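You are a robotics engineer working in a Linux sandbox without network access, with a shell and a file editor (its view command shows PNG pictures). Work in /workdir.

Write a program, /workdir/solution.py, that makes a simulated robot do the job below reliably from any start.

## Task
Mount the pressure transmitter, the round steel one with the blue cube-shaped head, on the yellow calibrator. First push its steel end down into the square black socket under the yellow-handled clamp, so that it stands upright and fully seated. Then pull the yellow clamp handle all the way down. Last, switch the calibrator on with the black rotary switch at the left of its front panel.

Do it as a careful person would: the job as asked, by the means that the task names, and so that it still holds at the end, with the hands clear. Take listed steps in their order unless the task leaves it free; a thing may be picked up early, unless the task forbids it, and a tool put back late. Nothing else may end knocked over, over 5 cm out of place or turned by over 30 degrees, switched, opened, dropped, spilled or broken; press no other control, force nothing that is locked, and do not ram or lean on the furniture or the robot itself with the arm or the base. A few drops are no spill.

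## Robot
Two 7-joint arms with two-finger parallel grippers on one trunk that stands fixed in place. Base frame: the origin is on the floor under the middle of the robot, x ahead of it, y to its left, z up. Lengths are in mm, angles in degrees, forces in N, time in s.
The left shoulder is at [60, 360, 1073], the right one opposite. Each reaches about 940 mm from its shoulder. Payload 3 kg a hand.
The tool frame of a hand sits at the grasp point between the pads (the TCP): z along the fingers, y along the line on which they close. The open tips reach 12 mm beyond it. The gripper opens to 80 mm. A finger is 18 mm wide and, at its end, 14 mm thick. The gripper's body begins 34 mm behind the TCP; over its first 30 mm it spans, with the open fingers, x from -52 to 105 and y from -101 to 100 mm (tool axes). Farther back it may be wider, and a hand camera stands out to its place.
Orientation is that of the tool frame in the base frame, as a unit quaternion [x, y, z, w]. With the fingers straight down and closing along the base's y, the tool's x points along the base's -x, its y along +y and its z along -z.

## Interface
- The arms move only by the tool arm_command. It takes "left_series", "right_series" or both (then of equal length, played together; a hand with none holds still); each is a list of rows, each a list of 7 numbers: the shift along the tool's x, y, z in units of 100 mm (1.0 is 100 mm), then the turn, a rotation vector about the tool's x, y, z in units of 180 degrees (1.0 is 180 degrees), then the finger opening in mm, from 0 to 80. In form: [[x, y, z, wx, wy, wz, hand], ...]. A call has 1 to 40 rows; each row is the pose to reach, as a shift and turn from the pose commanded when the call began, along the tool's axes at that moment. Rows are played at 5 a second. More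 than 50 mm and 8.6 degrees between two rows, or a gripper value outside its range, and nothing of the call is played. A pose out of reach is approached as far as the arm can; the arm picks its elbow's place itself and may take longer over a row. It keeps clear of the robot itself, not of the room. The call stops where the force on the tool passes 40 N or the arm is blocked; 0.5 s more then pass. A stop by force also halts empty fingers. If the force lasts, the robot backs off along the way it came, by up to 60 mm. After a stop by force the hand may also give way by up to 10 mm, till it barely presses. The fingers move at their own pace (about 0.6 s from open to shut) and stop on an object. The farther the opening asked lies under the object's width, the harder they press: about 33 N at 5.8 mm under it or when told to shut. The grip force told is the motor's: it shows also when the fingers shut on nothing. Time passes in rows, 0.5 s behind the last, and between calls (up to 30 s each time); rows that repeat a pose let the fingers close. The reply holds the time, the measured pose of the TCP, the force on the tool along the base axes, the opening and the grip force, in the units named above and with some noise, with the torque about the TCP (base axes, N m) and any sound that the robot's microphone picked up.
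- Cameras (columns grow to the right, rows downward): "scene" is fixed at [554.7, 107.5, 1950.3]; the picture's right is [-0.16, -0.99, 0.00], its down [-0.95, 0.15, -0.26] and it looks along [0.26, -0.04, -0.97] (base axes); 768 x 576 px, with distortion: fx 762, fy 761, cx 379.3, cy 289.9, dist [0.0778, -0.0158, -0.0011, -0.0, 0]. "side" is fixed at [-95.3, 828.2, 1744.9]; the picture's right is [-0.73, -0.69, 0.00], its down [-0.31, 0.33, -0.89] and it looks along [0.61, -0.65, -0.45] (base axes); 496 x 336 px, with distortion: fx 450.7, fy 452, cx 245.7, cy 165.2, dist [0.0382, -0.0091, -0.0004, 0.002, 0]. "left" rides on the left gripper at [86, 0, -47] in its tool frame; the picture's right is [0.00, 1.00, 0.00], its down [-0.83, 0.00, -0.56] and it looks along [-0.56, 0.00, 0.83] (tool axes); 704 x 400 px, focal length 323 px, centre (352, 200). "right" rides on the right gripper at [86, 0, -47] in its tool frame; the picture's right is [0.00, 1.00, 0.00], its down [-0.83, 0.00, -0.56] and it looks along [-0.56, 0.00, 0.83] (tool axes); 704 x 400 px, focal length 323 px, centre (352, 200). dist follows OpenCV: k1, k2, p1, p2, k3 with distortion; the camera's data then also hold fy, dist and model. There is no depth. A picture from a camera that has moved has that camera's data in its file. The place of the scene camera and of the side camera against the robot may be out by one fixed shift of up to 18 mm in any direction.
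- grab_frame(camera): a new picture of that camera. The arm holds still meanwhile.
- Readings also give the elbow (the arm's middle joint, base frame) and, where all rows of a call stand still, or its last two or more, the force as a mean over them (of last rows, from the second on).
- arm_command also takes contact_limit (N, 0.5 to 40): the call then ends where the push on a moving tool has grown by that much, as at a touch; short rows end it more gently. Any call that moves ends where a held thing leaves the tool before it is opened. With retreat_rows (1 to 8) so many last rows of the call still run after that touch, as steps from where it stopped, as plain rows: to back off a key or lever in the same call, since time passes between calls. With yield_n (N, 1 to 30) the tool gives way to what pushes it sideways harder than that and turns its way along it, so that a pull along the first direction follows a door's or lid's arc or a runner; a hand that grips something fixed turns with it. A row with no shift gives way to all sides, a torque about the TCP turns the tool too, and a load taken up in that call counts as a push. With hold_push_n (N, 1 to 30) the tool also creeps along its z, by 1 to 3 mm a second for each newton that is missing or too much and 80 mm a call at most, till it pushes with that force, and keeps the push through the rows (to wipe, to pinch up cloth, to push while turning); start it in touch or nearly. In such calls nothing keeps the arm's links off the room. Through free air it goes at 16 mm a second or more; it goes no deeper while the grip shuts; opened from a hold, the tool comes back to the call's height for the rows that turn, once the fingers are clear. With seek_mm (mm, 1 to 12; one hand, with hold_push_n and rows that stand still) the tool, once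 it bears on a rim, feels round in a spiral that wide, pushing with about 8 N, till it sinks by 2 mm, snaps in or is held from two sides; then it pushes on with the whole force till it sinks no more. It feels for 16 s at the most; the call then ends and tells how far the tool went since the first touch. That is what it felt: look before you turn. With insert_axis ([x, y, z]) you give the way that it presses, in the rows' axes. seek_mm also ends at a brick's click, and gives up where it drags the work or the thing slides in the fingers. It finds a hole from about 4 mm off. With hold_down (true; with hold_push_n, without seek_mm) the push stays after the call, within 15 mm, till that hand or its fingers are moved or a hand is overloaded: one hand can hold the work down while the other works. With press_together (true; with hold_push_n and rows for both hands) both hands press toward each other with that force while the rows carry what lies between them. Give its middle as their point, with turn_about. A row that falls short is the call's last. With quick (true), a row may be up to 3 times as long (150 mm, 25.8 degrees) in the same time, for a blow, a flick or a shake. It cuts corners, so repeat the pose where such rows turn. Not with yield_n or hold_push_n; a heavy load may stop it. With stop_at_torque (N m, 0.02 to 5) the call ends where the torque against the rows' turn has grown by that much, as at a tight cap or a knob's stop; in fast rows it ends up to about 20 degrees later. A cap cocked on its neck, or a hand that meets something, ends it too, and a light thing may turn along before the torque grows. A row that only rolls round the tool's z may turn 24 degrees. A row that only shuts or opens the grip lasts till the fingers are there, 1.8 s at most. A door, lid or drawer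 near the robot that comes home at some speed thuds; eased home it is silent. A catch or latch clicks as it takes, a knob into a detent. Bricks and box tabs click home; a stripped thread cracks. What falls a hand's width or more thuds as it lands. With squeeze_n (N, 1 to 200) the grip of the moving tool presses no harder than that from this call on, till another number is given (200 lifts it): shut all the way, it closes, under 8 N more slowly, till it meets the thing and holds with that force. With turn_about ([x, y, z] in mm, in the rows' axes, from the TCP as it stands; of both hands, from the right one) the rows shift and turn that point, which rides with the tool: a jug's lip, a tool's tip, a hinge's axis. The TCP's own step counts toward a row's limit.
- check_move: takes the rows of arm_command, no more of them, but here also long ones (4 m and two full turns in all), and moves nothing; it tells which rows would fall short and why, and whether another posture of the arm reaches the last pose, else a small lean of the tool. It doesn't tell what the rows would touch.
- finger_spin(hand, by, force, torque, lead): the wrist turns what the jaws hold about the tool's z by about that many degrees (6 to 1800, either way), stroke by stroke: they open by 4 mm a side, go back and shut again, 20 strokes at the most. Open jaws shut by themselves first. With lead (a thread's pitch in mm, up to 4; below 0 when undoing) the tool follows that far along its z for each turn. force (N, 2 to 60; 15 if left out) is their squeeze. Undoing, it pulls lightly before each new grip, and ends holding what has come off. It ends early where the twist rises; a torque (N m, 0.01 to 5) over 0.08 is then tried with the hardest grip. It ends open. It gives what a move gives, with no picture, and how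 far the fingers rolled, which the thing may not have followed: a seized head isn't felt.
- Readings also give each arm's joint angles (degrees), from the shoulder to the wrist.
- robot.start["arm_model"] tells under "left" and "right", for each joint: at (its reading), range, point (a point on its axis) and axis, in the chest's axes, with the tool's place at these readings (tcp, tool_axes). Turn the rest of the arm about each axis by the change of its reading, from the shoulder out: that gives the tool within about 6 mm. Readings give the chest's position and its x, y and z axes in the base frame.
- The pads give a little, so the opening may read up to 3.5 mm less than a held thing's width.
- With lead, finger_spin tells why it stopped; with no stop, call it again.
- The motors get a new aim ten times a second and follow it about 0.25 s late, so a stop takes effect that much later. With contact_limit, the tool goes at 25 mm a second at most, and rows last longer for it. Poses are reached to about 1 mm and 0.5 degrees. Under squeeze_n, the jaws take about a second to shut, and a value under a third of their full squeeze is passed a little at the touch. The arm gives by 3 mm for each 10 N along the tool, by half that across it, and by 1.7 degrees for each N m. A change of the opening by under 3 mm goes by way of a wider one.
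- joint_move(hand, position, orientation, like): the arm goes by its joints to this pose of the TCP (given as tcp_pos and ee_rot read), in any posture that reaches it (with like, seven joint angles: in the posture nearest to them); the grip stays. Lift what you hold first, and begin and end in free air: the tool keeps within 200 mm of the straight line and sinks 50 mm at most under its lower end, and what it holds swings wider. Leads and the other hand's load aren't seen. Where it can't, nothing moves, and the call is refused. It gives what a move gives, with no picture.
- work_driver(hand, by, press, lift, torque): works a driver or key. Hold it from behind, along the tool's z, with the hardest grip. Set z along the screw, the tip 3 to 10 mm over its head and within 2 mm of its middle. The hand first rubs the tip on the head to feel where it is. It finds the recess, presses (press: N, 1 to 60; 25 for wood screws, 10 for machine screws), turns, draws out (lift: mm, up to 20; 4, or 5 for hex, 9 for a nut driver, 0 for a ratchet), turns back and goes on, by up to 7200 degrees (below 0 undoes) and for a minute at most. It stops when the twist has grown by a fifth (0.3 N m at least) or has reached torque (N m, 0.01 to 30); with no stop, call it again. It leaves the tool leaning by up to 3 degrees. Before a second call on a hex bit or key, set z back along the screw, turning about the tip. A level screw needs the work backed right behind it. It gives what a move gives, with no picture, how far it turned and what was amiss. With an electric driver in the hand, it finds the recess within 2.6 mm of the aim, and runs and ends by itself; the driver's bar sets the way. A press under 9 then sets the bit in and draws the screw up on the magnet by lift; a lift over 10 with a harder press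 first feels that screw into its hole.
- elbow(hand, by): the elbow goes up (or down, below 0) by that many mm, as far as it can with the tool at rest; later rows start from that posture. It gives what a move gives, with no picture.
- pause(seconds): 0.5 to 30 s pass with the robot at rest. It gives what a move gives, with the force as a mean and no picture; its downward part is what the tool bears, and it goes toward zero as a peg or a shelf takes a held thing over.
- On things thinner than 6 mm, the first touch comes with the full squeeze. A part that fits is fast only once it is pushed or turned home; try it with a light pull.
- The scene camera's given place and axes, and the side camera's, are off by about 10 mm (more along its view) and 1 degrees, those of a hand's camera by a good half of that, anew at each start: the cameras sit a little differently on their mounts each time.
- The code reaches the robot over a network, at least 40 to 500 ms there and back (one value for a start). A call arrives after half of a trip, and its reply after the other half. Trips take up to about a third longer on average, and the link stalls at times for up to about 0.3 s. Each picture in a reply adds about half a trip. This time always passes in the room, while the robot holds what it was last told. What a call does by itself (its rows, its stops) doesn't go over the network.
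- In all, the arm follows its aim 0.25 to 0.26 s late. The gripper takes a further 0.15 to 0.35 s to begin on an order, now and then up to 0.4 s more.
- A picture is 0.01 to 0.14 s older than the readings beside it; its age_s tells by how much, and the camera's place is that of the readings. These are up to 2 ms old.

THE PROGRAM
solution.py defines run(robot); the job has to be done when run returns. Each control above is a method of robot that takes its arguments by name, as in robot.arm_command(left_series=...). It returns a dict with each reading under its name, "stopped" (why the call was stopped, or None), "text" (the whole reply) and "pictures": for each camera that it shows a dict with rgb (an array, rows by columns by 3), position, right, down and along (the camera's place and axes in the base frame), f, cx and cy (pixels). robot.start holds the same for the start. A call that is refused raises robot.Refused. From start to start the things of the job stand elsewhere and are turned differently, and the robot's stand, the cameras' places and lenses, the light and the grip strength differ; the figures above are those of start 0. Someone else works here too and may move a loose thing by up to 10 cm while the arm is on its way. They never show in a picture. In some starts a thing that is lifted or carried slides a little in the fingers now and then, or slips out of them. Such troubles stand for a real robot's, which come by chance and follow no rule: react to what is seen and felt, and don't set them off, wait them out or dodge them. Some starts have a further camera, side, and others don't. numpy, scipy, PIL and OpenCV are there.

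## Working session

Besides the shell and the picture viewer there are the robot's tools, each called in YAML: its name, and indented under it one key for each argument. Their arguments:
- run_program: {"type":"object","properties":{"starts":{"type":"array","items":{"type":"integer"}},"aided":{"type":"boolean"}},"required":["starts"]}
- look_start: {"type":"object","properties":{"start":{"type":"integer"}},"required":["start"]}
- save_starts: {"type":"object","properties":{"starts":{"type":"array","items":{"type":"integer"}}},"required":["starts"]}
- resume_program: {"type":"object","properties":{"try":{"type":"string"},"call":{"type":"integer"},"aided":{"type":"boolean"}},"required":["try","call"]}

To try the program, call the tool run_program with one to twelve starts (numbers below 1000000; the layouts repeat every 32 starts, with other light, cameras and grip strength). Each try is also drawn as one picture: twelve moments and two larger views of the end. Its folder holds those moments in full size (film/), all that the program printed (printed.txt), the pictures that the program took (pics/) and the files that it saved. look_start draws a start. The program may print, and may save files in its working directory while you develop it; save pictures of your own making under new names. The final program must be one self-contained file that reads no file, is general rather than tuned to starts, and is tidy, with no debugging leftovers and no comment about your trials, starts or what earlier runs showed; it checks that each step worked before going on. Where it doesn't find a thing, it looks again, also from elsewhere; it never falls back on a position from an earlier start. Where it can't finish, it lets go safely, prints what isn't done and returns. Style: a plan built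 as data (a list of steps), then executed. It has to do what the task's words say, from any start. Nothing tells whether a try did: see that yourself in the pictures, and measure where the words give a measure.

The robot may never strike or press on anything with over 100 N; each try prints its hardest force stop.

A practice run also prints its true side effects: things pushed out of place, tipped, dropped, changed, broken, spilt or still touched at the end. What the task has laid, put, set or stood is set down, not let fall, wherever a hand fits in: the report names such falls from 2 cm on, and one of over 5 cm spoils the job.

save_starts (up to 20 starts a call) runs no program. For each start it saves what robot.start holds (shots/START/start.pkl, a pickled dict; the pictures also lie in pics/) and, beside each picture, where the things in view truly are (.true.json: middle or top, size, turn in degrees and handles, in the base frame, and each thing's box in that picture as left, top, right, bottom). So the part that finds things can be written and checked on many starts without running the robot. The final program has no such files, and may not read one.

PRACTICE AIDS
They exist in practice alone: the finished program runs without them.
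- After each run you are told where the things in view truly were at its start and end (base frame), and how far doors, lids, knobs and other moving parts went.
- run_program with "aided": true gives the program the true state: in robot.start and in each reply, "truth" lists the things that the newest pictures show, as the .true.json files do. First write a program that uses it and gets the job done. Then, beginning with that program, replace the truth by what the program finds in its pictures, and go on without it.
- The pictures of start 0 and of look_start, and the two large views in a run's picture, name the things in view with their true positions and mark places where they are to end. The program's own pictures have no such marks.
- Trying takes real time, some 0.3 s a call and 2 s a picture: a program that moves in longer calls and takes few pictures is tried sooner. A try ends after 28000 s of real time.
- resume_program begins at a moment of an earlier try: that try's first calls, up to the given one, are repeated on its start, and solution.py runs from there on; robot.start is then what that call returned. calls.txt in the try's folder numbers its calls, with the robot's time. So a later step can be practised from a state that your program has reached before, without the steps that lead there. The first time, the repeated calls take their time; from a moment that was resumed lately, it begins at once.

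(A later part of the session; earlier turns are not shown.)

run_program:
  starts: [104,105,106,107,108,109,110,111,112,113,114,115]
  aided: true

```text
start 104: the program ran to its end; ended at 185 s after 103 calls; force stops 0; side effects: none; picture: runs/015_start104/film.png
truly, at the start (base frame, mm): pressure transmitter middle [652.0, -84.0, 898.0], turned -93.0 degrees; transmitter port top [700.0, -170.0, 862.0], turned -90.0 degrees; transmitter clamp middle [770.0, -170.0, 1100.0], turned to 85.0 degrees (shut 0.0, open 85.0); loop calibrator power switch middle [829.0, -95.0, 895.0], turned to -0.0 degrees (shut 0.0, open 70.0); register clamp head middle [743.0, 170.0, 1020.0], slid to -0.0 (shut 0.0, open 9.0); register clamp middle [780.0, 170.0, 1050.0], turned to 85.0 degrees (shut 0.0, open 85.0)
truly, at the end (base frame, mm): pressure transmitter middle [700.0, -170.0, 910.0], turned -90.0 degrees; transmitter port top [700.0, -170.0, 862.0], turned -90.0 degrees; transmitter clamp middle [673.0, -170.0, 1011.0], turned to 0.0 degrees (shut 0.0, open 85.0); loop calibrator power switch middle [829.0, -95.0, 895.0], turned to 70.0 degrees (shut 0.0, open 70.0)
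truly, parts that move: transmitter clamp turns from 0 (shut) to 85 (open) degrees: 85 at the start, -0 to 85 on the way, 0 at the end; loop calibrator power switch turns from 0 (shut) to 70 (open) degrees: -0 at the start, -0 to 70 on the way, 70 at the end; register clamp head slides from 0 (shut) to 9 (open) mm: -0 at the start, -0 to -0 on the way, -0 at the end; register clamp turns from 0 (shut) to 85 (open) degrees: 85 at the start, 85 to 85 on the way, 85 at the end; transmitter clamp head slides from 0 (shut) to 9 (open) mm: -0 at the start, -0 to 4 on the way, 4 at the end; loop pressure dial turns from 0 (shut) to 180 (open) degrees: -0 at the start, -0 to -0 on the way, -0 at the end; logger read button slides from 0 (shut) to 4 (open) mm: -0 at the start, -0 to -0 on the way, -0 at the end; register run button slides from 0 (shut) to 4 (open) mm: -0 at the start, -0 to -0 on the way, -0 at the end
8   32   73] []
l switch_on t 162.6 p [126.7 120.5  89.4] F [-1.7  6.   4.1] M [0.03, 0.04, -0.03] w 79.1 0.0 q [  16   57   21   68 -128   32   73] []
l switch_on t 163.8 p [126.9 118.3  90.3] F [-1.6  4.7  5.9] M [-0.01, 0.11, -0.09] w 79.1 0.1 q [  16   57   21   68 -128   32   73] []
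l switch_on t 165.1 p [126.5 116.4  90.3] F [-1.   3.4  4.9] M [-0.11, 0.02, -0.04] w 79.1 0.0 q [  16   57   21   68 -127   32   73] ['heard: click']
l switch_on t 167.5 p [107.5 118.5  89.8] F [-0.5  0.3  0.3] M [-0.01, -0.03, 0.04] w 80.1 0.0 q [  16   53   21   74 -129   34   77] []
l switch_on t 170.2 p [ 43.1 143.2 111.8] F [-0.9  0.8  0.8] M [-0.01, -0.03, 0.03] w 80.1 0.1 q [  14   39   21   95 -132   38   86] []
   [19] register True left rig err [-0.2  0.3 -0.1] -0.01
   [19] switch_angle 35.0 true 70.0
   [20] register True left rig err [-0.4  0.2 -0.2] -0.03
   [21] register True left rig err [-0.4  0.2 -0.3] -0.02
   [21] follow [-0.2  0.  12.9] tilt 0.0 yaw -176 | true centre [ 0.3 -0.2 60.3] tilt 0 yaw -180 ERR [-0.5  0.2  0.6]
   [22] register True left rig err [-0.3  0.1 -0.3] -0.02
   [22] lever_angle 85.0 true 0.0
   [23] register True left rig err [-0.3  0.1 -0.3] -0.01
   [23] switch_angle 35.0 true 70.0
Done: the transmitter is seated and clamped, and the calibrator is on.
------------------------------------------------------------------------------------------------------------------------------------------------------------------------------------------------------------------------------------------------------------------------------------------------------------------------------------------------------------------------------------------------------------------------------------------------------------------------------------------------------------------------------------------------------------------------------------------------------------------------------------------------------------------------------------------------------------------------------------------------------------------------------------------------------------------------------------------------------------------------------------------------------------------------------------------------------------------------------------------------------------------------------------------------------------------------------------------------------------------------------------------------------------------------------------------------------------------------------------------------

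start 105: the program ran to its end; ended at 188 s after 122 calls; force stops 0; side effects: none; picture: runs/015_start105/film.png
truly, at the start (base frame, mm): pressure transmitter middle [645.0, 134.0, 898.0], turned 10.0 degrees; transmitter port top [792.0, 269.0, 862.0], turned -45.0 degrees; transmitter clamp middle [841.0, 318.0, 1100.0], turned to 85.0 degrees (shut 0.0, open 85.0); loop calibrator power switch middle [830.0, 413.0, 895.0], turned to -0.0 degrees (shut 0.0, open 70.0)
truly, at the end (base frame, mm): pressure transmitter middle [793.0, 271.0, 910.0], turned 135.0 degrees; transmitter port top [792.0, 269.0, 862.0], turned -45.0 degrees; transmitter clamp middle [773.0, 250.0, 1011.0], turned to 0.0 degrees (shut 0.0, open 85.0); loop calibrator power switch middle [830.0, 413.0, 895.0], turned to 70.0 degrees (shut 0.0, open 70.0); register clamp middle [608.0, 566.0, 1050.0], turned to 85.0 degrees (shut 0.0, open 85.0); register clamp head middle [582.0, 539.0, 1020.0], slid to -0.0 (shut 0.0, open 9.0)
truly, parts that move: transmitter clamp turns from 0 (shut) to 85 (open) degrees: 85 at the start, -0 to 85 on the way, 0 at the end; loop calibrator power switch turns from 0 (shut) to 70 (open) degrees: -0 at the start, -0 to 70 on the way, 70 at the end; transmitter clamp head slides from 0 (shut) to 9 (open) mm: -0 at the start, -0 to 4 on the way, 4 at the end; register clamp head slides from 0 (shut) to 9 (open) mm: -0 at the start, -0 to -0 on the way, -0 at the end; register clamp turns from 0 (shut) to 85 (open) degrees: 85 at the start, 85 to 85 on the way, 85 at the end; loop pressure dial turns from 0 (shut) to 180 (open) degrees: -0 at the start, -0 to -0 on the way, -0 at the end; register run button slides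 from 0 (shut) to 4 (open) mm: -0 at the start, -0 to -0 on the way, -0 at the end; register drive spindle slides from -1 (shut) to 17 (open) mm: 0 at the start, 0 to 0 on the way, 0 at the end
 34    9  104 -123   45   92] []
l switch_on t 172.3 p [126.9 120.8  88.5] F [0.5 6.4 4.9] M [0.04, 0.07, -0.05] w 78.0 0.1 q [  -9   34    9  104 -123   45   92] []
l switch_on t 173.3 p [126.7 118.8  89.2] F [0.7 4.8 4.7] M [-0.04, -0.03, 0.05] w 78.0 0.0 q [  -9   34    9  104 -122   45   92] []
l switch_on t 174.2 p [126.8 116.   89.7] F [-0.6  2.8  5.5] M [-0.11, 0.04, -0.06] w 78.1 0.0 q [  -9   34    9  103 -122   45   92] ['heard: click']
l switch_on t 176.2 p [107.3 115.9  89.8] F [0.7 0.6 0.2] M [0.0, -0.0, -0.01] w 79.6 0.0 q [  -8   32    9  107 -122   46   93] []
l switch_on t 178.5 p [ 41.1 142.  112.2] F [-0.1  0.4 -0. ] M [-0.01, -0.01, -0.02] w 79.6 0.0 q [  -6   21   10  121 -120   49   95] []
   [26] register True left rig err [-0.2 -0.  -0.2] -0.02
   [26] switch_angle 35.0 true 70.0
   [27] register True left rig err [-0.2  0.  -0.3] -0.00
   [28] register True left rig err [-0.2 -0.  -0.3] 0.01
   [28] follow [ 3.  -1.2 12. ] tilt 0.0 yaw 91 | true centre [ 2.3  0.8 60.3] tilt 0 yaw -0 ERR [ 0.7 -2.  -0.3]
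   [29] register True left rig err [-0.1 -0.  -0.3] 0.01
   [29] lever_angle 85.0 true 0.0
   [30] register True left rig err [-0.1 -0.1 -0.2] 0.02
   [30] switch_angle 30.0 true 70.0
Done: the transmitter is seated and clamped, and the calibrator is on.
------------------------------------------------------------------------------------------------------------------------------------------------------------------------------------------------------------------------------------------------------------------------------------------------------------------------------------------------------------------------------------------------------------------------------------------------------------------------------------------------------------------------------------------------------------------------------------------------------------------------------------------------------------------------------------------------------------------------------------------------------------------------------------------------------------------------------------------------------------------------------------------------------------------------------------------------------------------------------------------------------------------------------------------------------------------------------------------------------------------------------------------------------------------------------------------------------------------------------------------------

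start 106: the program ran to its end; ended at 210 s after 120 calls; force stops 0; side effects: none; picture: runs/015_start106/film.png
truly, at the start (base frame, mm): pressure transmitter middle [611.0, 230.0, 898.0], turned -119.0 degrees; transmitter port top [757.0, 233.0, 862.0], turned -45.0 degrees; transmitter clamp middle [806.0, 283.0, 1100.0], turned to 85.0 degrees (shut 0.0, open 85.0); loop calibrator power switch middle [795.0, 377.0, 895.0], turned to -0.0 degrees (shut 0.0, open 70.0); register clamp middle [573.0, 530.0, 1050.0], turned to 85.0 degrees (shut 0.0, open 85.0); register clamp head middle [547.0, 504.0, 1020.0], slid to -0.0 (shut 0.0, open 9.0); coil test contact head middle [406.0, 703.0, 1062.0], slid to -0.0 (shut 0.0, open 9.0); coil test contact middle [430.0, 727.0, 1082.0], turned to 85.0 degrees (shut 0.0, open 85.0)
truly, at the end (base frame, mm): pressure transmitter middle [756.0, 233.0, 910.0], turned -45.0 degrees; transmitter port top [757.0, 233.0, 862.0], turned -45.0 degrees; transmitter clamp middle [738.0, 214.0, 1011.0], turned to 0.0 degrees (shut 0.0, open 85.0); loop calibrator power switch middle [795.0, 377.0, 895.0], turned to 70.0 degrees (shut 0.0, open 70.0); register clamp middle [573.0, 530.0, 1050.0], turned to 85.0 degrees (shut 0.0, open 85.0); register clamp head middle [547.0, 504.0, 1020.0], slid to -0.0 (shut 0.0, open 9.0); coil test contact head middle [406.0, 703.0, 1062.0], slid to -0.0 (shut 0.0, open 9.0); coil test contact middle [430.0, 727.0, 1082.0], turned to 85.0 degrees (shut 0.0, open 85.0)
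truly, parts that move: transmitter clamp turns from 0 (shut) to 85 (open) degrees: 85 at the start, -0 to 85 on the way, 0 at the end; loop calibrator power switch turns from 0 (shut) to 70 (open) degrees: -0 at the start, -0 to 70 on the way, 70 at the end; register clamp turns from 0 (shut) to 85 (open) degrees: 85 at the start, 85 to 85 on the way, 85 at the end; register clamp head slides from 0 (shut) to 9 (open) mm: -0 at the start, -0 to -0 on the way, -0 at the end; coil test contact head slides from 0 (shut) to 9 (open) mm: -0 at the start, -0 to -0 on the way, -0 at the end; coil test contact turns from 0 (shut) to 85 (open) degrees: 85 at the start, 85 to 85 on the way, 85 at the end; transmitter clamp head slides from 0 (shut) to 9 (open) mm: -0 at the start, -0 to 4 on the way, 4 at the end; register drive spindle slides from -1 (shut) to 17 (open) mm: 0 at the start, 0 to 0 on the way, 0 at the end
8    1  112 -120   46   96] []
l switch_on t 190.4 p [126.  120.2  89.4] F [-0.1  5.5  4.9] M [-0.01, 0.04, -0.03] w 78.7 0.0 q [   1   28    1  112 -120   46   96] []
l switch_on t 191.5 p [125.9 118.   89.7] F [1.4 4.7 6.9] M [-0.11, 0.01, 0.01] w 78.7 0.1 q [   1   29    1  111 -120   47   96] []
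l switch_on t 192.7 p [126.2 116.8  89.9] F [0.3 2.3 6.9] M [-0.17, 0.01, -0.01] w 78.7 0.0 q [   1   29    1  111 -120   46   96] ['heard: click']
l switch_on t 195.0 p [105.7 118.4  89.2] F [0.1 0.5 0.3] M [0.01, 0.0, 0.01] w 80.0 0.1 q [   2   27    2  115 -120   48   97] []
l switch_on t 197.6 p [ 41.  142.2 111.5] F [ 0.7 -0.3  0.3] M [-0.01, -0.01, -0.0] w 80.0 0.0 q [   5   16    4  127 -116   52   98] []
   [26] register True left rig err [-0.2  0.8  0.4] -0.05
   [26] switch_angle 40.0 true 70.0
   [27] register True left rig err [-0.1  0.7  0.4] -0.03
   [28] register True left rig err [-0.1  0.7  0.4] -0.03
   [28] follow [ 0.1 -0.5 12.9] tilt 0.0 yaw -177 | true centre [-0.7  0.  59.6] tilt 0 yaw -180 ERR [ 0.8 -0.5  1.2]
   [29] register True left rig err [-0.   0.6  0.3] -0.02
   [29] lever_angle 85.0 true 0.0
   [30] register True left rig err [0.  0.6 0.3] -0.02
   [30] switch_angle 35.0 true 70.0
Done: the transmitter is seated and clamped, and the calibrator is on.
------------------------------------------------------------------------------------------------------------------------------------------------------------------------------------------------------------------------------------------------------------------------------------------------------------------------------------------------------------------------------------------------------------------------------------------------------------------------------------------------------------------------------------------------------------------------------------------------------------------------------------------------------------------------------------------------------------------------------------------------------------------------------------------------------------------------------------------------------------------------------------------------------------------------------------------------------------------------------------------------------------------------------------------------------------------------------------------------------------------------------------------------------------------------------------------------------------------------------------------------

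start 107: the program ran to its end; ended at 174 s after 109 calls; force stops 0; side effects: none; picture: runs/015_start107/film.png
truly, at the start (base frame, mm): pressure transmitter middle [658.0, -250.0, 898.0], turned -86.0 degrees; transmitter port top [700.0, -170.0, 862.0], turned -90.0 degrees; transmitter clamp middle [770.0, -170.0, 1100.0], turned to 85.0 degrees (shut 0.0, open 85.0); loop calibrator power switch middle [829.0, -95.0, 895.0], turned to -0.0 degrees (shut 0.0, open 70.0); register clamp head middle [743.0, 170.0, 1020.0], slid to -0.0 (shut 0.0, open 9.0); register clamp middle [780.0, 170.0, 1050.0], turned to 85.0 degrees (shut 0.0, open 85.0); transmitter clamp head middle [736.0, -170.0, 1070.0], slid to -0.0 (shut 0.0, open 9.0)
truly, at the end (base frame, mm): pressure transmitter middle [700.0, -170.0, 910.0], turned -90.0 degrees; transmitter port top [700.0, -170.0, 862.0], turned -90.0 degrees; transmitter clamp middle [673.0, -170.0, 1011.0], turned to 0.0 degrees (shut 0.0, open 85.0); loop calibrator power switch middle [829.0, -95.0, 895.0], turned to 70.0 degrees (shut 0.0, open 70.0)
truly, parts that move: transmitter clamp turns from 0 (shut) to 85 (open) degrees: 85 at the start, -0 to 85 on the way, 0 at the end; loop calibrator power switch turns from 0 (shut) to 70 (open) degrees: -0 at the start, -0 to 70 on the way, 70 at the end; register clamp head slides from 0 (shut) to 9 (open) mm: -0 at the start, -0 to -0 on the way, -0 at the end; register clamp turns from 0 (shut) to 85 (open) degrees: 85 at the start, 85 to 85 on the way, 85 at the end; transmitter clamp head slides from 0 (shut) to 9 (open) mm: -0 at the start, -0 to 4 on the way, 4 at the end; loop pressure dial turns from 0 (shut) to 180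 (open) degrees: -0 at the start, -0 to -0 on the way, -0 at the end; logger read button slides from 0 (shut) to 4 (open) mm: -0 at the start, -0 to -0 on the way, -0 at the end; register run button slides from 0 (shut) to 4 (open) mm: -0 at the start, -0 to -0 on the way, -0 at the end
  69 -128   32   73] []
l switch_on t 153.2 p [126.6 120.3  89.4] F [-2.1  4.4  2.2] M [0.08, 0.16, -0.14] w 79.3 0.0 q [  16   57   21   68 -127   32   73] []
l switch_on t 154.3 p [126.7 119.3  89.8] F [-3.1  6.7  3.3] M [0.04, 0.12, -0.14] w 78.9 0.0 q [  16   57   21   68 -127   32   73] []
l switch_on t 155.4 p [126.7 116.3  90.1] F [-1.5  3.3  4.8] M [-0.06, 0.08, -0.09] w 78.9 0.1 q [  16   57   21   68 -127   32   73] ['heard: click']
l switch_on t 157.5 p [106.3 118.   89.7] F [-0.1  0.6  0.4] M [0.01, 0.01, -0.05] w 80.2 0.1 q [  16   53   20   75 -129   34   77] []
l switch_on t 160.7 p [ 41.7 141.  111.8] F [-0.1 -0.5  0.9] M [0.04, 0.02, 0.03] w 80.2 0.0 q [  15   39   21   95 -132   39   85] []
   [20] register True left rig err [-0.3  0.3 -0.8] -0.00
   [20] switch_angle 35.0 true 70.0
   [21] register True left rig err [-0.4  0.4 -0.9] -0.00
   [22] register True left rig err [-0.3  0.4 -0.9] 0.00
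   [22] follow [ 0.3 -0.6 12.7] tilt 0.0 yaw -177 | true centre [ 0.3 -0.4 60.9] tilt 0 yaw 180 ERR [-0.  -0.2 -0.1]
   [23] register True left rig err [-0.3  0.3 -0.8] 0.01
   [23] lever_angle 85.0 true 0.0
   [24] register True left rig err [-0.3  0.3 -0.8] 0.02
   [24] switch_angle 35.0 true 70.0
Done: the transmitter is seated and clamped, and the calibrator is on.
------------------------------------------------------------------------------------------------------------------------------------------------------------------------------------------------------------------------------------------------------------------------------------------------------------------------------------------------------------------------------------------------------------------------------------------------------------------------------------------------------------------------------------------------------------------------------------------------------------------------------------------------------------------------------------------------------------------------------------------------------------------------------------------------------------------------------------------------------------------------------------------------------------------------------------------------------------------------------------------------------------------------------------------------------------------------------------------------------------------------------------------------------------------------------------------------------------------------------------------------

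start 108: the program ran to its end; ended at 158 s after 94 calls; force stops 0; side effects: none; picture: runs/015_start108/film.png
truly, at the start (base frame, mm): pressure transmitter middle [743.0, -255.0, 898.0], turned 27.0 degrees; transmitter port top [700.0, -370.0, 862.0], turned -90.0 degrees; transmitter clamp middle [770.0, -370.0, 1100.0], turned to 85.0 degrees (shut 0.0, open 85.0); loop calibrator power switch middle [829.0, -295.0, 895.0], turned to -0.0 degrees (shut 0.0, open 70.0)
truly, at the end (base frame, mm): pressure transmitter middle [699.0, -370.0, 910.0], turned 75.0 degrees; transmitter port top [700.0, -370.0, 862.0], turned -90.0 degrees; transmitter clamp middle [673.0, -370.0, 1011.0], turned to 0.0 degrees (shut 0.0, open 85.0); loop calibrator power switch middle [829.0, -295.0, 895.0], turned to 70.0 degrees (shut 0.0, open 70.0)
truly, parts that move: transmitter clamp turns from 0 (shut) to 85 (open) degrees: 85 at the start, -0 to 85 on the way, 0 at the end; loop calibrator power switch turns from 0 (shut) to 70 (open) degrees: -0 at the start, -0 to 70 on the way, 70 at the end; coil test contact head slides from 0 (shut) to 9 (open) mm: -0 at the start, -0 to -0 on the way, -0 at the end; transmitter clamp head slides from 0 (shut) to 9 (open) mm: -0 at the start, -0 to 4.4 on the way, 4.3 at the end; loop pressure dial turns from 0 (shut) to 180 (open) degrees: -0 at the start, -0 to -0 on the way, -0 at the end; register clamp head slides from 0 (shut) to 9 (open) mm: -0 at the start, -0 to -0 on the way, -0 at the end; register clamp turns from 0 (shut) to 85 (open) degrees: 85 at the start, 85 to 85 on the way, 85 at the end; register drive spindle slides from -1 (shut) to 17 (open) mm: 0 at the start, 0 to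 0 on the way, 0 at the end
 0.21, 0.06] w 78.8 0.0 q [ 25  39 -13  95 -92  53  56] []
r switch_on t 140.2 p [109.7  68.5 108.9] F [-6.2  7.6  6.6] M [0.45, 0.21, 0.09] w 78.8 0.1 q [ 25  39 -13  95 -92  53  57] []
r switch_on t 141.5 p [110.2  66.2 108.7] F [-3.9  5.3  4.7] M [0.41, 0.18, 0.1] w 78.9 0.1 q [ 24  39 -13  95 -92  53  57] []
r switch_on t 142.7 p [109.6  64.8 108.7] F [-3.5  4.7  5.3] M [0.33, 0.11, 0.06] w 78.9 0.2 q [ 24  38 -13  95 -92  53  57] ['heard: click']
r switch_on t 145.1 p [ 91.5  66.5 109.2] F [0.1 0.6 0.9] M [0.03, -0.01, 0.01] w 79.5 0.0 q [ 26  36 -13 100 -93  54  59] []
r switch_on t 147.7 p [ 29.4 121.5 116.4] F [ 0.7  0.6 -0.2] M [-0.04, -0.0, 0.02] w 79.5 0.1 q [ 32  29 -11 109 -91  62  61] []
   [17] register True right rig err [-0.9  0.6 -1.7] -0.04
   [17] switch_angle 30.0 true 70.0
   [18] register True right rig err [-0.8  0.6 -1.7] -0.05
   [19] register True right rig err [-0.7  0.6 -1.7] -0.05
   [19] follow [ 0.7 -0.1 12.8] tilt 0.0 yaw -16 | true centre [-0.3 -0.6 61.7] tilt 1 yaw -15 ERR [ 1.   0.4 -0.9]
   [20] register True right rig err [-0.6  0.6 -1.8] -0.06
   [20] lever_angle 85.0 true 0.0
   [21] register True right rig err [-0.6  0.6 -1.8] -0.06
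   [21] switch_angle 30.0 true 70.0
Done: the transmitter is seated and clamped, and the calibrator is on.
------------------------------------------------------------------------------------------------------------------------------------------------------------------------------------------------------------------------------------------------------------------------------------------------------------------------------------------------------------------------------------------------------------------------------------------------------------------------------------------------------------------------------------------------------------------------------------------------------------------------------------------------------------------------------------------------------------------------------------------------------------------------------------------------------------------------------------------------------------------------------------------------------------------------------------------------------------------------------------------------------------------------------------------------------------------------------------------------------------------------------------------------------------------------------------------------------------------------------------------------

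start 109: the program ran to its end; ended at 190 s after 125 calls; force stops 0; side effects: none; picture: runs/015_start109/film.png
truly, at the start (base frame, mm): pressure transmitter middle [773.0, -324.0, 898.0], turned 132.0 degrees; transmitter port top [700.0, -170.0, 862.0], turned -90.0 degrees; transmitter clamp middle [770.0, -170.0, 1100.0], turned to 85.0 degrees (shut 0.0, open 85.0); loop calibrator power switch middle [829.0, -95.0, 895.0], turned to -0.0 degrees (shut 0.0, open 70.0)
truly, at the end (base frame, mm): pressure transmitter middle [701.0, -169.0, 910.0], turned 90.0 degrees; transmitter port top [700.0, -170.0, 862.0], turned -90.0 degrees; transmitter clamp middle [673.0, -170.0, 1011.0], turned to 0.0 degrees (shut 0.0, open 85.0); loop calibrator power switch middle [829.0, -95.0, 895.0], turned to 70.0 degrees (shut 0.0, open 70.0)
truly, parts that move: transmitter clamp turns from 0 (shut) to 85 (open) degrees: 85 at the start, -0 to 85 on the way, 0 at the end; loop calibrator power switch turns from 0 (shut) to 70 (open) degrees: -0 at the start, -0 to 70 on the way, 70 at the end; transmitter clamp head slides from 0 (shut) to 9 (open) mm: -0 at the start, -0 to 4 on the way, 4 at the end; loop pressure dial turns from 0 (shut) to 180 (open) degrees: -0 at the start, -0 to -0 on the way, -0 at the end; logger read button slides from 0 (shut) to 4 (open) mm: -0 at the start, -0 to -0 on the way, -0 at the end; register clamp head slides from 0 (shut) to 9 (open) mm: -0 at the start, -0 to -0 on the way, -0 at the end; register clamp turns from 0 (shut) to 85 (open) degrees: 85 at the start, 85 to 85 on the way, 85 at the end; register run button slides from 0 (shut) to 4 (open) mm: -0 at the start, -0 to -0 on the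 way, -0 at the end
1   68 -128   32   73] []
l switch_on t 171.9 p [127.9 121.6  88.7] F [-2.7  6.3  3.6] M [0.08, 0.11, -0.09] w 78.9 0.0 q [  16   57   21   68 -128   32   73] []
l switch_on t 172.9 p [127.7 119.9  89.4] F [-1.4  5.6  4.6] M [0.04, 0.08, -0.11] w 78.9 0.0 q [  16   57   21   68 -128   32   73] []
l switch_on t 173.8 p [127.7 116.6  90.2] F [-0.7  2.3  6.4] M [-0.12, 0.02, -0.05] w 79.0 0.1 q [  16   57   21   68 -128   32   73] ['heard: click']
l switch_on t 176.0 p [107.4 118.2  90.4] F [ 0.1 -0.6  0.3] M [0.05, 0.0, -0.01] w 79.9 0.1 q [  16   53   21   74 -129   34   77] []
l switch_on t 178.3 p [ 42.1 142.1 113.3] F [ 0.5  0.1 -0.4] M [-0.02, 0.01, 0.01] w 79.9 0.0 q [  14   38   21   95 -132   38   86] []
   [29] register True left rig err [ 0.1  0.3 -0.8] -0.05
   [29] switch_angle 35.0 true 70.0
   [30] register True left rig err [-0.   0.2 -0.9] -0.07
   [31] register True left rig err [-0.   0.1 -0.9] -0.06
   [31] follow [ 1.2 -0.1 12.7] tilt 0.1 yaw 2 | true centre [ 1.   0.9 60.9] tilt 0 yaw 0 ERR [ 0.2 -1.  -0.2]
   [32] register True left rig err [-0.  -0.  -0.9] -0.05
   [32] lever_angle 85.0 true 0.0
   [33] register True left rig err [-0.  -0.1 -1. ] -0.05
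   [33] switch_angle 30.0 true 70.0
Done: the transmitter is seated and clamped, and the calibrator is on.
------------------------------------------------------------------------------------------------------------------------------------------------------------------------------------------------------------------------------------------------------------------------------------------------------------------------------------------------------------------------------------------------------------------------------------------------------------------------------------------------------------------------------------------------------------------------------------------------------------------------------------------------------------------------------------------------------------------------------------------------------------------------------------------------------------------------------------------------------------------------------------------------------------------------------------------------------------------------------------------------------------------------------------------------------------------------------------------------------------------------------------------------------------------------------------------------------------------------------------------------

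start 110: the program ran to its end; ended at 159 s after 103 calls; force stops 0; side effects: none; picture: runs/015_start110/film.png
truly, at the start (base frame, mm): pressure transmitter middle [661.0, 387.0, 898.0], turned -3.0 degrees; transmitter port top [757.0, 233.0, 862.0], turned -45.0 degrees; transmitter clamp middle [806.0, 283.0, 1100.0], turned to 85.0 degrees (shut 0.0, open 85.0); loop calibrator power switch middle [795.0, 377.0, 895.0], turned to -0.0 degrees (shut 0.0, open 70.0); register clamp middle [573.0, 530.0, 1050.0], turned to 85.0 degrees (shut 0.0, open 85.0); register clamp head middle [547.0, 504.0, 1020.0], slid to -0.0 (shut 0.0, open 9.0)
truly, at the end (base frame, mm): pressure transmitter middle [757.0, 233.0, 910.0], turned -45.0 degrees; transmitter port top [757.0, 233.0, 862.0], turned -45.0 degrees; transmitter clamp middle [738.0, 214.0, 1011.0], turned to 0.0 degrees (shut 0.0, open 85.0); loop calibrator power switch middle [795.0, 377.0, 895.0], turned to 70.0 degrees (shut 0.0, open 70.0); register clamp middle [573.0, 530.0, 1050.0], turned to 85.0 degrees (shut 0.0, open 85.0); register clamp head middle [547.0, 504.0, 1020.0], slid to -0.0 (shut 0.0, open 9.0); coil test contact head middle [406.0, 703.0, 1062.0], slid to -0.0 (shut 0.0, open 9.0); coil test contact middle [430.0, 727.0, 1082.0], turned to 85.0 degrees (shut 0.0, open 85.0)
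truly, parts that move: transmitter clamp turns from 0 (shut) to 85 (open) degrees: 85 at the start, -0 to 85 on the way, 0 at the end; loop calibrator power switch turns from 0 (shut) to 70 (open) degrees: -0 at the start, -0 to 70 on the way, 70 at the end; register clamp turns from 0 (shut) to 85 (open) degrees: 85 at the start, 85 to 85 on the way, 85 at the end; register clamp head slides from 0 (shut) to 9 (open) mm: -0 at the start, -0 to -0 on the way, -0 at the end; transmitter clamp head slides from 0 (shut) to 9 (open) mm: -0 at the start, -0 to 4 on the way, 4 at the end; loop pressure dial turns from 0 (shut) to 180 (open) degrees: -0 at the start, -0 to -0 on the way, -0 at the end; register run button slides from 0 (shut) to 4 (open) mm: -0 at the start, -0 to -0 on the way, -0 at the end; register drive spindle slides from -1 (shut) to 17 (open) mm: 0 at the start, 0 to 0 on the way, 0 at the end
  112 -118   44   97] []
l switch_on t 140.7 p [126.4 120.6  89.2] F [0.1 6.4 4.2] M [-0.03, 0.01, -0.03] w 79.0 0.1 q [   7   29   -5  111 -118   44   97] []
l switch_on t 141.7 p [126.5 118.9  89.5] F [-0.4  3.2  6.1] M [-0.12, 0.04, -0.02] w 79.0 0.1 q [   7   29   -5  111 -118   44   97] []
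l switch_on t 142.7 p [126.4 116.6  89.9] F [0.3 3.2 5.7] M [-0.11, 0.03, 0.02] w 79.1 0.0 q [   7   29   -5  111 -118   44   97] ['heard: click']
l switch_on t 145.0 p [105.6 118.7  89.2] F [ 0.6 -0.1 -0.2] M [-0.02, -0.01, -0.0] w 80.0 0.0 q [   8   27   -4  114 -118   46   97] []
l switch_on t 147.4 p [ 40.6 142.3 113. ] F [-0.   0.8  0.2] M [0.04, 0.01, 0.0] w 80.0 0.1 q [  11   16   -3  127 -115   50   98] []
   [20] register True left rig err [-0.3 -0.   0.6] -0.10
   [20] switch_angle 35.0 true 70.0
   [21] register True left rig err [-0.4 -0.1  0.6] -0.08
   [22] register True left rig err [-0.4 -0.1  0.5] -0.08
   [22] follow [ 0.8 -0.9 12.5] tilt 0.1 yaw -179 | true centre [ 0.4  0.1 59.5] tilt 0 yaw -180 ERR [ 0.4 -1.1  1.1]
   [23] register True left rig err [-0.4 -0.2  0.5] -0.07
   [23] lever_angle 85.0 true 0.0
   [24] register True left rig err [-0.4 -0.2  0.5] -0.06
   [24] switch_angle 30.0 true 70.0
Done: the transmitter is seated and clamped, and the calibrator is on.
------------------------------------------------------------------------------------------------------------------------------------------------------------------------------------------------------------------------------------------------------------------------------------------------------------------------------------------------------------------------------------------------------------------------------------------------------------------------------------------------------------------------------------------------------------------------------------------------------------------------------------------------------------------------------------------------------------------------------------------------------------------------------------------------------------------------------------------------------------------------------------------------------------------------------------------------------------------------------------------------------------------------------------------------------------------------------------------------------------------------------------------------------------------------------------------------------------------------------------------------

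start 111: the program ran to its end; ended at 143 s after 96 calls; force stops 0; side effects: none; picture: runs/015_start111/film.png
truly, at the start (base frame, mm): pressure transmitter middle [644.0, 205.0, 898.0], turned 174.0 degrees; transmitter port top [757.0, 233.0, 862.0], turned -45.0 degrees; transmitter clamp middle [806.0, 283.0, 1100.0], turned to 85.0 degrees (shut 0.0, open 85.0); loop calibrator power switch middle [795.0, 377.0, 895.0], turned to -0.0 degrees (shut 0.0, open 70.0)
truly, at the end (base frame, mm): pressure transmitter middle [758.0, 234.0, 910.0], turned 135.0 degrees; transmitter port top [757.0, 233.0, 862.0], turned -45.0 degrees; transmitter clamp middle [738.0, 214.0, 1011.0], turned to 0.0 degrees (shut 0.0, open 85.0); loop calibrator power switch middle [795.0, 377.0, 895.0], turned to 70.0 degrees (shut 0.0, open 70.0); register clamp middle [573.0, 530.0, 1050.0], turned to 85.0 degrees (shut 0.0, open 85.0); register clamp head middle [547.0, 504.0, 1020.0], slid to -0.0 (shut 0.0, open 9.0); coil test contact head middle [406.0, 703.0, 1062.0], slid to -0.0 (shut 0.0, open 9.0); coil test contact middle [430.0, 727.0, 1082.0], turned to 85.0 degrees (shut 0.0, open 85.0)
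truly, parts that move: transmitter clamp turns from 0 (shut) to 85 (open) degrees: 85 at the start, -0 to 85 on the way, 0 at the end; loop calibrator power switch turns from 0 (shut) to 70 (open) degrees: -0 at the start, -0 to 70 on the way, 70 at the end; transmitter clamp head slides from 0 (shut) to 9 (open) mm: -0 at the start, -0 to 4 on the way, 4 at the end; register clamp turns from 0 (shut) to 85 (open) degrees: 85 at the start, 85 to 85 on the way, 85 at the end; register clamp head slides from 0 (shut) to 9 (open) mm: -0 at the start, -0 to -0 on the way, -0 at the end; loop pressure dial turns from 0 (shut) to 180 (open) degrees: -0 at the start, -0 to -0 on the way, -0 at the end; register drive spindle slides from -1 (shut) to 17 (open) mm: 0 at the start, 0 to 0 on the way, 0 at the end; register run button slides from 0 (shut) to 4 (open) mm: -0 at the start, -0 to -0 on the way, -0 at the end
  2   28    1  112 -119   46   96] []
l switch_on t 125.8 p [126.2 120.7  90.1] F [-2.5  5.3  4.7] M [-0.02, 0.05, -0.09] w 79.2 0.1 q [   2   28    1  112 -119   46   96] []
l switch_on t 126.8 p [126.1 119.3  90.2] F [-0.6  5.4  5.4] M [-0.09, 0.08, -0.04] w 79.1 0.1 q [   2   28    1  112 -119   46   96] []
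l switch_on t 127.7 p [125.9 116.8  90.5] F [0.3 1.7 6.4] M [-0.21, 0.01, 0.01] w 79.3 0.0 q [   2   29    1  111 -119   46   96] ['heard: click']
l switch_on t 129.9 p [106.  118.4  90.2] F [ 1.  -0.1 -0.2] M [0.02, 0.02, -0.01] w 80.3 0.2 q [   3   27    2  114 -119   48   97] []
l switch_on t 132.3 p [ 40.2 142.2 113.2] F [ 0.2 -0.4  0.9] M [0.01, 0.01, 0.0] w 80.3 0.0 q [   6   16    3  127 -116   51   97] []
   [19] register True left rig err [0.  0.2 0.3] -0.09
   [19] switch_angle 35.0 true 70.0
   [20] register True left rig err [-0.1  0.2  0.2] -0.08
   [21] register True left rig err [-0.   0.1  0.2] -0.07
   [21] follow [ 1.1 -1.2 13.1] tilt 0.1 yaw 3 | true centre [ 1.4 -0.1 59.8] tilt 0 yaw 0 ERR [-0.2 -1.1  1.3]
   [22] register True left rig err [0.  0.1 0.1] -0.06
   [22] lever_angle 85.0 true 0.0
   [23] register True left rig err [0.  0.1 0.1] -0.06
   [23] switch_angle 40.0 true 70.0
Done: the transmitter is seated and clamped, and the calibrator is on.
------------------------------------------------------------------------------------------------------------------------------------------------------------------------------------------------------------------------------------------------------------------------------------------------------------------------------------------------------------------------------------------------------------------------------------------------------------------------------------------------------------------------------------------------------------------------------------------------------------------------------------------------------------------------------------------------------------------------------------------------------------------------------------------------------------------------------------------------------------------------------------------------------------------------------------------------------------------------------------------------------------------------------------------------------------------------------------------------------------------------------------------------------------------------------------------------------------------------------------------------

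start 112: the program ran to its end; ended at 104 s after 61 calls; force stops 0; side effects: none; picture: runs/015_start112/film.png
truly, at the start (base frame, mm): pressure transmitter middle [890.0, -24.0, 898.0], turned 129.0 degrees; transmitter port top [898.0, 92.0, 862.0], turned -45.0 degrees; transmitter clamp middle [948.0, 141.0, 1100.0], turned to 85.0 degrees (shut 0.0, open 85.0); loop calibrator power switch middle [936.0, 236.0, 895.0], turned to -0.0 degrees (shut 0.0, open 70.0); register clamp middle [714.0, 389.0, 1050.0], turned to 85.0 degrees (shut 0.0, open 85.0); register clamp head middle [688.0, 363.0, 1020.0], slid to -0.0 (shut 0.0, open 9.0); coil test contact head middle [548.0, 562.0, 1062.0], slid to -0.0 (shut 0.0, open 9.0); coil test contact middle [572.0, 586.0, 1082.0], turned to 85.0 degrees (shut 0.0, open 85.0)
truly, at the end (base frame, mm): pressure transmitter middle [916.0, -101.0, 869.0], turned -140.0 degrees; transmitter port top [898.0, 92.0, 862.0], turned -45.0 degrees; transmitter clamp middle [948.0, 141.0, 1100.0], turned to 85.0 degrees (shut 0.0, open 85.0); loop calibrator power switch middle [936.0, 236.0, 895.0], turned to -0.0 degrees (shut 0.0, open 70.0); register clamp middle [714.0, 389.0, 1050.0], turned to 85.0 degrees (shut 0.0, open 85.0); register clamp head middle [688.0, 363.0, 1020.0], slid to -0.0 (shut 0.0, open 9.0); register drive spindle middle [708.0, 340.0, 884.0], slid to 0.0 (shut -1.0, open 17.0); transmitter clamp head middle [924.0, 117.0, 1070.0], slid to -0.0 (shut 0.0, open 9.0); register run button middle [826.0, 352.0, 900.0], slid to -0.0 (shut 0.0, open 4.0); register test rig power switch middle [703.0, 469.0, 895.0], turned to -0.0 degrees (shut 0.0, open 70.0);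 meter register middle [524.0, 270.0, 873.0], turned -39.0 degrees; meter register middle [627.0, 160.0, 873.0], turned -53.0 degrees
truly, parts that move: transmitter clamp turns from 0 (shut) to 85 (open) degrees: 85 at the start, 85 to 85 on the way, 85 at the end; loop calibrator power switch turns from 0 (shut) to 70 (open) degrees: -0 at the start, -0 to -0 on the way, -0 at the end; register clamp turns from 0 (shut) to 85 (open) degrees: 85 at the start, 85 to 85 on the way, 85 at the end; register clamp head slides from 0 (shut) to 9 (open) mm: -0 at the start, -0 to -0 on the way, -0 at the end; coil test contact head slides from 0 (shut) to 9 (open) mm: -0 at the start, -0 to -0 on the way, -0 at the end; coil test contact turns from 0 (shut) to 85 (open) degrees: 85 at the start, 85 to 85 on the way, 85 at the end; transmitter clamp head slides from 0 (shut) to 9 (open) mm: -0 at the start, -0 to -0 on the way, -0 at the end; register drive spindle slides from -1 (shut) to 17 (open) mm: 0 at the start, 0 to 0 on the way, 0 at the end
tre [-124.  -149.    19.5] tilt 90 yaw 85
   [26] register True scene rig err [ 0.2 -0.1 -0.5] 0.03
seat the transmitter in the socket: no picture shows the transmitter
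Traceback (most recent call last):
  File "/workdir/main.py", line 1505, in carry_out
    step.act(job)
    ~~~~~~~~^^^^^
  File "/workdir/main.py", line 1331, in mount
    self.survey()
    ~~~~~~~~~~~^^
  File "/workdir/main.py", line 1317, in survey
    raise Trouble("no picture shows the transmitter")
main.Trouble: no picture shows the transmitter

During handling of the above exception, another exception occurred:

Traceback (most recent call last):
  File "/workdir/devrun.py", line 51, in run
    try: main.run(robot)
         ~~~~~~~~^^^^^^^
  File "/workdir/main.py", line 1517, in run
    if not carry_out(job, step):
           ~~~~~~~~~^^^^^^^^^^^
  File "/workdir/main.py", line 1510, in carry_out
    job.let_go()
    ~~~~~~~~~~^^
  File "/workdir/main.py", line 1484, in let_go
    arm.retreat()
    ~~~~~~~~~~~^^
  File "/workdir/main.py", line 513, in retreat
    gaps = np.minimum([clearance(path, shape, boxes) for path in paths], 40)
ValueError: setting an array element with a sequence. The requested array has an inhomogeneous shape after 1 dimensions. The detected shape was (7,) + inhomogeneous part.

------------------------------------------------------------------------------------------------------------------------------------------------------------------------------------------------------------------------------------------------------------------------------------------------------------------------------------------------------------------------------------------------------------------------------------------------------------------------------------------------------------------------------------------------------------------------------------------------------------------------------------------------------------------------------------------------------------------------------------------------------------------------------------------------------------------------------------------------------------------------------------------------------------------------------------------------------------------------------------------------------------------------------------------------------------------------------------------------------------------------------------------------------------------------------------------------------------------------------------------------

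start 113: the program ran to its end; ended at 127 s after 91 calls; force stops 0; side effects: none; picture: runs/015_start113/film.png
truly, at the start (base frame, mm): pressure transmitter middle [840.0, 49.0, 898.0], turned -127.0 degrees; transmitter port top [898.0, 92.0, 862.0], turned -45.0 degrees; transmitter clamp middle [948.0, 141.0, 1100.0], turned to 85.0 degrees (shut 0.0, open 85.0); loop calibrator power switch middle [936.0, 236.0, 895.0], turned to -0.0 degrees (shut 0.0, open 70.0); coil test contact head middle [548.0, 562.0, 1062.0], slid to -0.0 (shut 0.0, open 9.0); coil test contact middle [572.0, 586.0, 1082.0], turned to 85.0 degrees (shut 0.0, open 85.0); register clamp middle [714.0, 389.0, 1050.0], turned to 85.0 degrees (shut 0.0, open 85.0); register clamp head middle [688.0, 363.0, 1020.0], slid to -0.0 (shut 0.0, open 9.0)
truly, at the end (base frame, mm): pressure transmitter middle [899.0, 92.0, 910.0], turned -74.0 degrees; transmitter port top [898.0, 92.0, 862.0], turned -45.0 degrees; transmitter clamp middle [879.0, 73.0, 1011.0], turned to 0.0 degrees (shut 0.0, open 85.0); loop calibrator power switch middle [936.0, 236.0, 895.0], turned to 69.9 degrees (shut 0.0, open 70.0); coil test contact head middle [548.0, 562.0, 1062.0], slid to -0.0 (shut 0.0, open 9.0); coil test contact middle [572.0, 586.0, 1082.0], turned to 85.0 degrees (shut 0.0, open 85.0)
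truly, parts that move: transmitter clamp turns from 0 (shut) to 85 (open) degrees: 85 at the start, -0 to 85 on the way, 0 at the end; loop calibrator power switch turns from 0 (shut) to 70 (open) degrees: -0 at the start, -0 to 69.9 on the way, 69.9 at the end; coil test contact head slides from 0 (shut) to 9 (open) mm: -0 at the start, -0 to -0 on the way, -0 at the end; coil test contact turns from 0 (shut) to 85 (open) degrees: 85 at the start, 85 to 85 on the way, 85 at the end; register clamp turns from 0 (shut) to 85 (open) degrees: 85 at the start, 85 to 85 on the way, 85 at the end; register clamp head slides from 0 (shut) to 9 (open) mm: -0 at the start, -0 to -0 on the way, -0 at the end; transmitter clamp head slides from 0 (shut) to 9 (open) mm: -0 at the start, -0 to 4.2 on the way, 4.1 at the end; register drive spindle slides from -1 (shut) to 17 (open) mm: 0 at the start, 0 to 0 on the way, 0 at the end
1, 0.1, -0.06] w 78.4 0.1 q [ 39  63 -44  71 -59  29  67] []
l switch_on t 109.7 p [127.4 118.7  89.9] F [-1.1  3.7  5.7] M [-0.08, 0.04, -0.02] w 78.4 0.0 q [ 38  63 -44  71 -59  29  67] []
l switch_on t 110.7 p [127.2 118.6  90. ] F [0.3 3.5 4.6] M [-0.08, -0.01, 0.01] w 78.4 0.0 q [ 39  64 -44  70 -59  30  67] []
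l switch_on t 111.6 p [127.2 116.7  90.3] F [1.3 1.1 4.4] M [-0.14, -0.06, 0.1] w 78.6 0.2 q [ 38  64 -44  70 -58  30  67] ['heard: click']
l switch_on t 113.8 p [107.1 118.6  90.4] F [ 0.1  0.6 -0.7] M [-0.03, 0.03, 0.02] w 79.5 0.1 q [ 42  62 -45  74 -60  30  69] []
l switch_on t 116.2 p [ 41.6 143.3 112.6] F [ 0.  -0.1 -0. ] M [0.01, -0.01, 0.02] w 79.5 0.2 q [ 54  52 -49  91 -65  30  75] []
   [18] register True left rig err [-0.1 -0.2  0.3] -0.10
   [18] switch_angle 40.0 true 69.9
   [19] register True left rig err [-0.1 -0.2  0.2] -0.09
   [20] register True left rig err [-0.  -0.2  0.1] -0.08
   [20] follow [ 1.3 -1.3 12.7] tilt 0.0 yaw 146 | true centre [ 0.7 -0.5 59.9] tilt 0 yaw 151 ERR [ 0.6 -0.8  0.8]
   [21] register True left rig err [ 0.  -0.3  0.1] -0.07
   [21] lever_angle 85.0 true 0.0
   [22] register True left rig err [ 0.1 -0.3  0.1] -0.06
   [22] switch_angle 35.0 true 69.9
Done: the transmitter is seated and clamped, and the calibrator is on.
------------------------------------------------------------------------------------------------------------------------------------------------------------------------------------------------------------------------------------------------------------------------------------------------------------------------------------------------------------------------------------------------------------------------------------------------------------------------------------------------------------------------------------------------------------------------------------------------------------------------------------------------------------------------------------------------------------------------------------------------------------------------------------------------------------------------------------------------------------------------------------------------------------------------------------------------------------------------------------------------------------------------------------------------------------------------------------------------------------------------------------------------------------------------------------------------------------------------------------------------

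start 114: the program ran to its end; ended at 143 s after 92 calls; force stops 0; side effects: none; picture: runs/015_start114/film.png
truly, at the start (base frame, mm): pressure transmitter middle [617.0, 91.0, 898.0], turned -155.0 degrees; transmitter port top [757.0, 233.0, 862.0], turned -45.0 degrees; transmitter clamp middle [806.0, 283.0, 1100.0], turned to 85.0 degrees (shut 0.0, open 85.0); loop calibrator power switch middle [795.0, 377.0, 895.0], turned to -0.0 degrees (shut 0.0, open 70.0); register clamp middle [573.0, 530.0, 1050.0], turned to 85.0 degrees (shut 0.0, open 85.0); register clamp head middle [547.0, 504.0, 1020.0], slid to -0.0 (shut 0.0, open 9.0); coil test contact head middle [406.0, 703.0, 1062.0], slid to -0.0 (shut 0.0, open 9.0); coil test contact middle [430.0, 727.0, 1082.0], turned to 85.0 degrees (shut 0.0, open 85.0)
truly, at the end (base frame, mm): pressure transmitter middle [757.0, 234.0, 910.0], turned -44.0 degrees; transmitter port top [757.0, 233.0, 862.0], turned -45.0 degrees; transmitter clamp middle [738.0, 214.0, 1011.0], turned to 0.0 degrees (shut 0.0, open 85.0); loop calibrator power switch middle [795.0, 377.0, 895.0], turned to 70.0 degrees (shut 0.0, open 70.0); register clamp middle [573.0, 530.0, 1050.0], turned to 85.0 degrees (shut 0.0, open 85.0); register clamp head middle [547.0, 504.0, 1020.0], slid to -0.0 (shut 0.0, open 9.0); coil test contact head middle [406.0, 703.0, 1062.0], slid to -0.0 (shut 0.0, open 9.0); coil test contact middle [430.0, 727.0, 1082.0], turned to 85.0 degrees (shut 0.0, open 85.0)
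truly, parts that move: transmitter clamp turns from 0 (shut) to 85 (open) degrees: 85 at the start, -0 to 85 on the way, 0 at the end; loop calibrator power switch turns from 0 (shut) to 70 (open) degrees: -0 at the start, -0 to 70 on the way, 70 at the end; register clamp turns from 0 (shut) to 85 (open) degrees: 85 at the start, 85 to 85 on the way, 85 at the end; register clamp head slides from 0 (shut) to 9 (open) mm: -0 at the start, -0 to -0 on the way, -0 at the end; coil test contact head slides from 0 (shut) to 9 (open) mm: -0 at the start, -0 to -0 on the way, -0 at the end; coil test contact turns from 0 (shut) to 85 (open) degrees: 85 at the start, 85 to 85 on the way, 85 at the end; transmitter clamp head slides from 0 (shut) to 9 (open) mm: -0 at the start, -0 to 4 on the way, 4 at the end; register drive spindle slides from -1 (shut) to 17 (open) mm: 0 at the start, 0 to 0 on the way, 0 at the end
q [   2   28    0  112 -120   46   96] []
l switch_on t 125.7 p [126.7 121.3  88.8] F [-2.9  5.9  4.3] M [0.01, 0.07, -0.06] w 78.2 0.1 q [   2   29    0  112 -120   46   96] []
l switch_on t 126.7 p [126.9 119.8  88.9] F [-2.1  5.6  5.8] M [-0.07, 0.07, -0.05] w 77.7 0.0 q [   2   29    0  111 -120   46   96] []
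l switch_on t 127.7 p [127.  116.7  89.9] F [-1.   1.1  5.7] M [-0.11, 0.01, -0.01] w 78.3 0.1 q [   2   29    1  111 -119   46   96] ['heard: click']
l switch_on t 129.7 p [107.2 119.2  90.2] F [0.7 0.4 0. ] M [-0.01, -0.0, -0.02] w 79.7 0.0 q [   3   27    1  114 -119   48   97] []
l switch_on t 132.2 p [ 41.9 142.6 112.5] F [0. 0. 0.] M [0.01, 0.0, -0.01] w 79.7 0.0 q [   6   16    3  127 -116   52   98] []
   [17] register True left rig err [0.3 0.6 0.4] -0.05
   [17] switch_angle 35.0 true 70.0
   [18] register True left rig err [0.4 0.5 0.4] -0.04
   [19] register True left rig err [0.3 0.4 0.3] -0.04
   [19] follow [ 1.5 -0.8 13. ] tilt 0.0 yaw -175 | true centre [ 0.4  0.3 59.7] tilt 0 yaw -179 ERR [ 1.1 -1.1  1.3]
   [20] register True left rig err [0.3 0.3 0.3] -0.04
   [20] lever_angle 85.0 true 0.0
   [21] register True left rig err [0.4 0.3 0.3] -0.04
   [21] switch_angle 25.0 true 70.0
Done: the transmitter is seated and clamped, and the calibrator is on.
------------------------------------------------------------------------------------------------------------------------------------------------------------------------------------------------------------------------------------------------------------------------------------------------------------------------------------------------------------------------------------------------------------------------------------------------------------------------------------------------------------------------------------------------------------------------------------------------------------------------------------------------------------------------------------------------------------------------------------------------------------------------------------------------------------------------------------------------------------------------------------------------------------------------------------------------------------------------------------------------------------------------------------------------------------------------------------------------------------------------------------------------------------------------------------------------------------------------------------------------

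start 115: the program ran to its end; ended at 150 s after 100 calls; force stops 0; side effects: none; picture: runs/015_start115/film.png
truly, at the start (base frame, mm): pressure transmitter middle [741.0, 260.0, 898.0], turned 69.0 degrees; transmitter port top [686.0, 304.0, 862.0], turned -45.0 degrees; transmitter clamp middle [735.0, 354.0, 1100.0], turned to 85.0 degrees (shut 0.0, open 85.0); loop calibrator power switch middle [724.0, 448.0, 895.0], turned to -0.0 degrees (shut 0.0, open 70.0); register clamp middle [502.0, 601.0, 1050.0], turned to 85.0 degrees (shut 0.0, open 85.0); register clamp head middle [476.0, 575.0, 1020.0], slid to -0.0 (shut 0.0, open 9.0); transmitter clamp head middle [711.0, 330.0, 1070.0], slid to -0.0 (shut 0.0, open 9.0)
truly, at the end (base frame, mm): pressure transmitter middle [686.0, 303.0, 910.0], turned 44.0 degrees; transmitter port top [686.0, 304.0, 862.0], turned -45.0 degrees; transmitter clamp middle [667.0, 285.0, 1011.0], turned to 0.0 degrees (shut 0.0, open 85.0); loop calibrator power switch middle [724.0, 448.0, 895.0], turned to 69.7 degrees (shut 0.0, open 70.0); register clamp middle [502.0, 601.0, 1050.0], turned to 85.0 degrees (shut 0.0, open 85.0); register clamp head middle [476.0, 575.0, 1020.0], slid to -0.0 (shut 0.0, open 9.0)
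truly, parts that move: transmitter clamp turns from 0 (shut) to 85 (open) degrees: 85 at the start, -0 to 85 on the way, 0 at the end; loop calibrator power switch turns from 0 (shut) to 70 (open) degrees: -0 at the start, -0 to 69.7 on the way, 69.7 at the end; register clamp turns from 0 (shut) to 85 (open) degrees: 85 at the start, 85 to 85 on the way, 85 at the end; register clamp head slides from 0 (shut) to 9 (open) mm: -0 at the start, -0 to -0 on the way, -0 at the end; transmitter clamp head slides from 0 (shut) to 9 (open) mm: -0 at the start, -0 to 4.1 on the way, 4 at the end; loop pressure dial turns from 0 (shut) to 180 (open) degrees: -0 at the start, -0 to -0 on the way, -0 at the end; register run button slides from 0 (shut) to 4 (open) mm: -0 at the start, -0 to -0 on the way, -0 at the end; register drive spindle slides from -1 (shut) to 17 (open) mm: 0 at the start, 0 to 0 on the way, 0 at the end
 127 -141   48  -61] []
l switch_on t 133.2 p [127.2 125.3  85. ] F [-2.1  7.8  4.2] M [0.03, 0.11, -0.11] w 78.7 0.1 q [   3   20   -9  127 -142   48  -61] []
l switch_on t 134.2 p [127.  122.8  86.6] F [-0.4  4.2  3.8] M [-0.07, 0.07, -0.02] w 79.4 0.0 q [   3   20   -9  127 -141   48  -61] []
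l switch_on t 135.2 p [127.1 120.3  86.8] F [-2.5  1.3  5.1] M [-0.16, 0.06, -0.09] w 79.5 0.0 q [   3   21   -9  126 -141   48  -61] ['heard: click']
l switch_on t 137.4 p [107.2 121.6  87.2] F [ 0.6  0.1 -0.7] M [-0.04, 0.02, -0.0] w 80.2 0.1 q [   4   18   -8  130 -140   49  -61] []
l switch_on t 139.8 p [ 40.3 152.8 102.3] F [ 0.1 -0.9 -0.7] M [-0.03, -0.01, 0.01] w 80.2 0.0 q [   7    7   -7  144 -138   53  -62] []
   [19] register True left rig err [ 0.2 -0.1  0.5] 0.01
   [19] switch_angle 35.0 true 69.7
   [20] register True left rig err [ 0.3 -0.1  0.3] 0.01
   [21] register True left rig err [ 0.4 -0.2  0.2] 0.01
   [21] follow [-0.4 -1.4 12.9] tilt 0.0 yaw -90 | true centre [-1.1 -0.5 59.8] tilt 0 yaw -91 ERR [ 0.7 -0.8  1.1]
   [22] register True left rig err [ 0.4 -0.2  0.1] 0.02
   [22] lever_angle 85.0 true 0.0
   [23] register True left rig err [ 0.4 -0.2  0.1] 0.02
   [23] switch_angle 30.0 true 69.7
Done: the transmitter is seated and clamped, and the calibrator is on.
------------------------------------------------------------------------------------------------------------------------------------------------------------------------------------------------------------------------------------------------------------------------------------------------------------------------------------------------------------------------------------------------------------------------------------------------------------------------------------------------------------------------------------------------------------------------------------------------------------------------------------------------------------------------------------------------------------------------------------------------------------------------------------------------------------------------------------------------------------------------------------------------------------------------------------------------------------------------------------------------------------------------------------------------------------------------------------------------------------------------------------------------------------------------------------------------------------------------------------------------
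```

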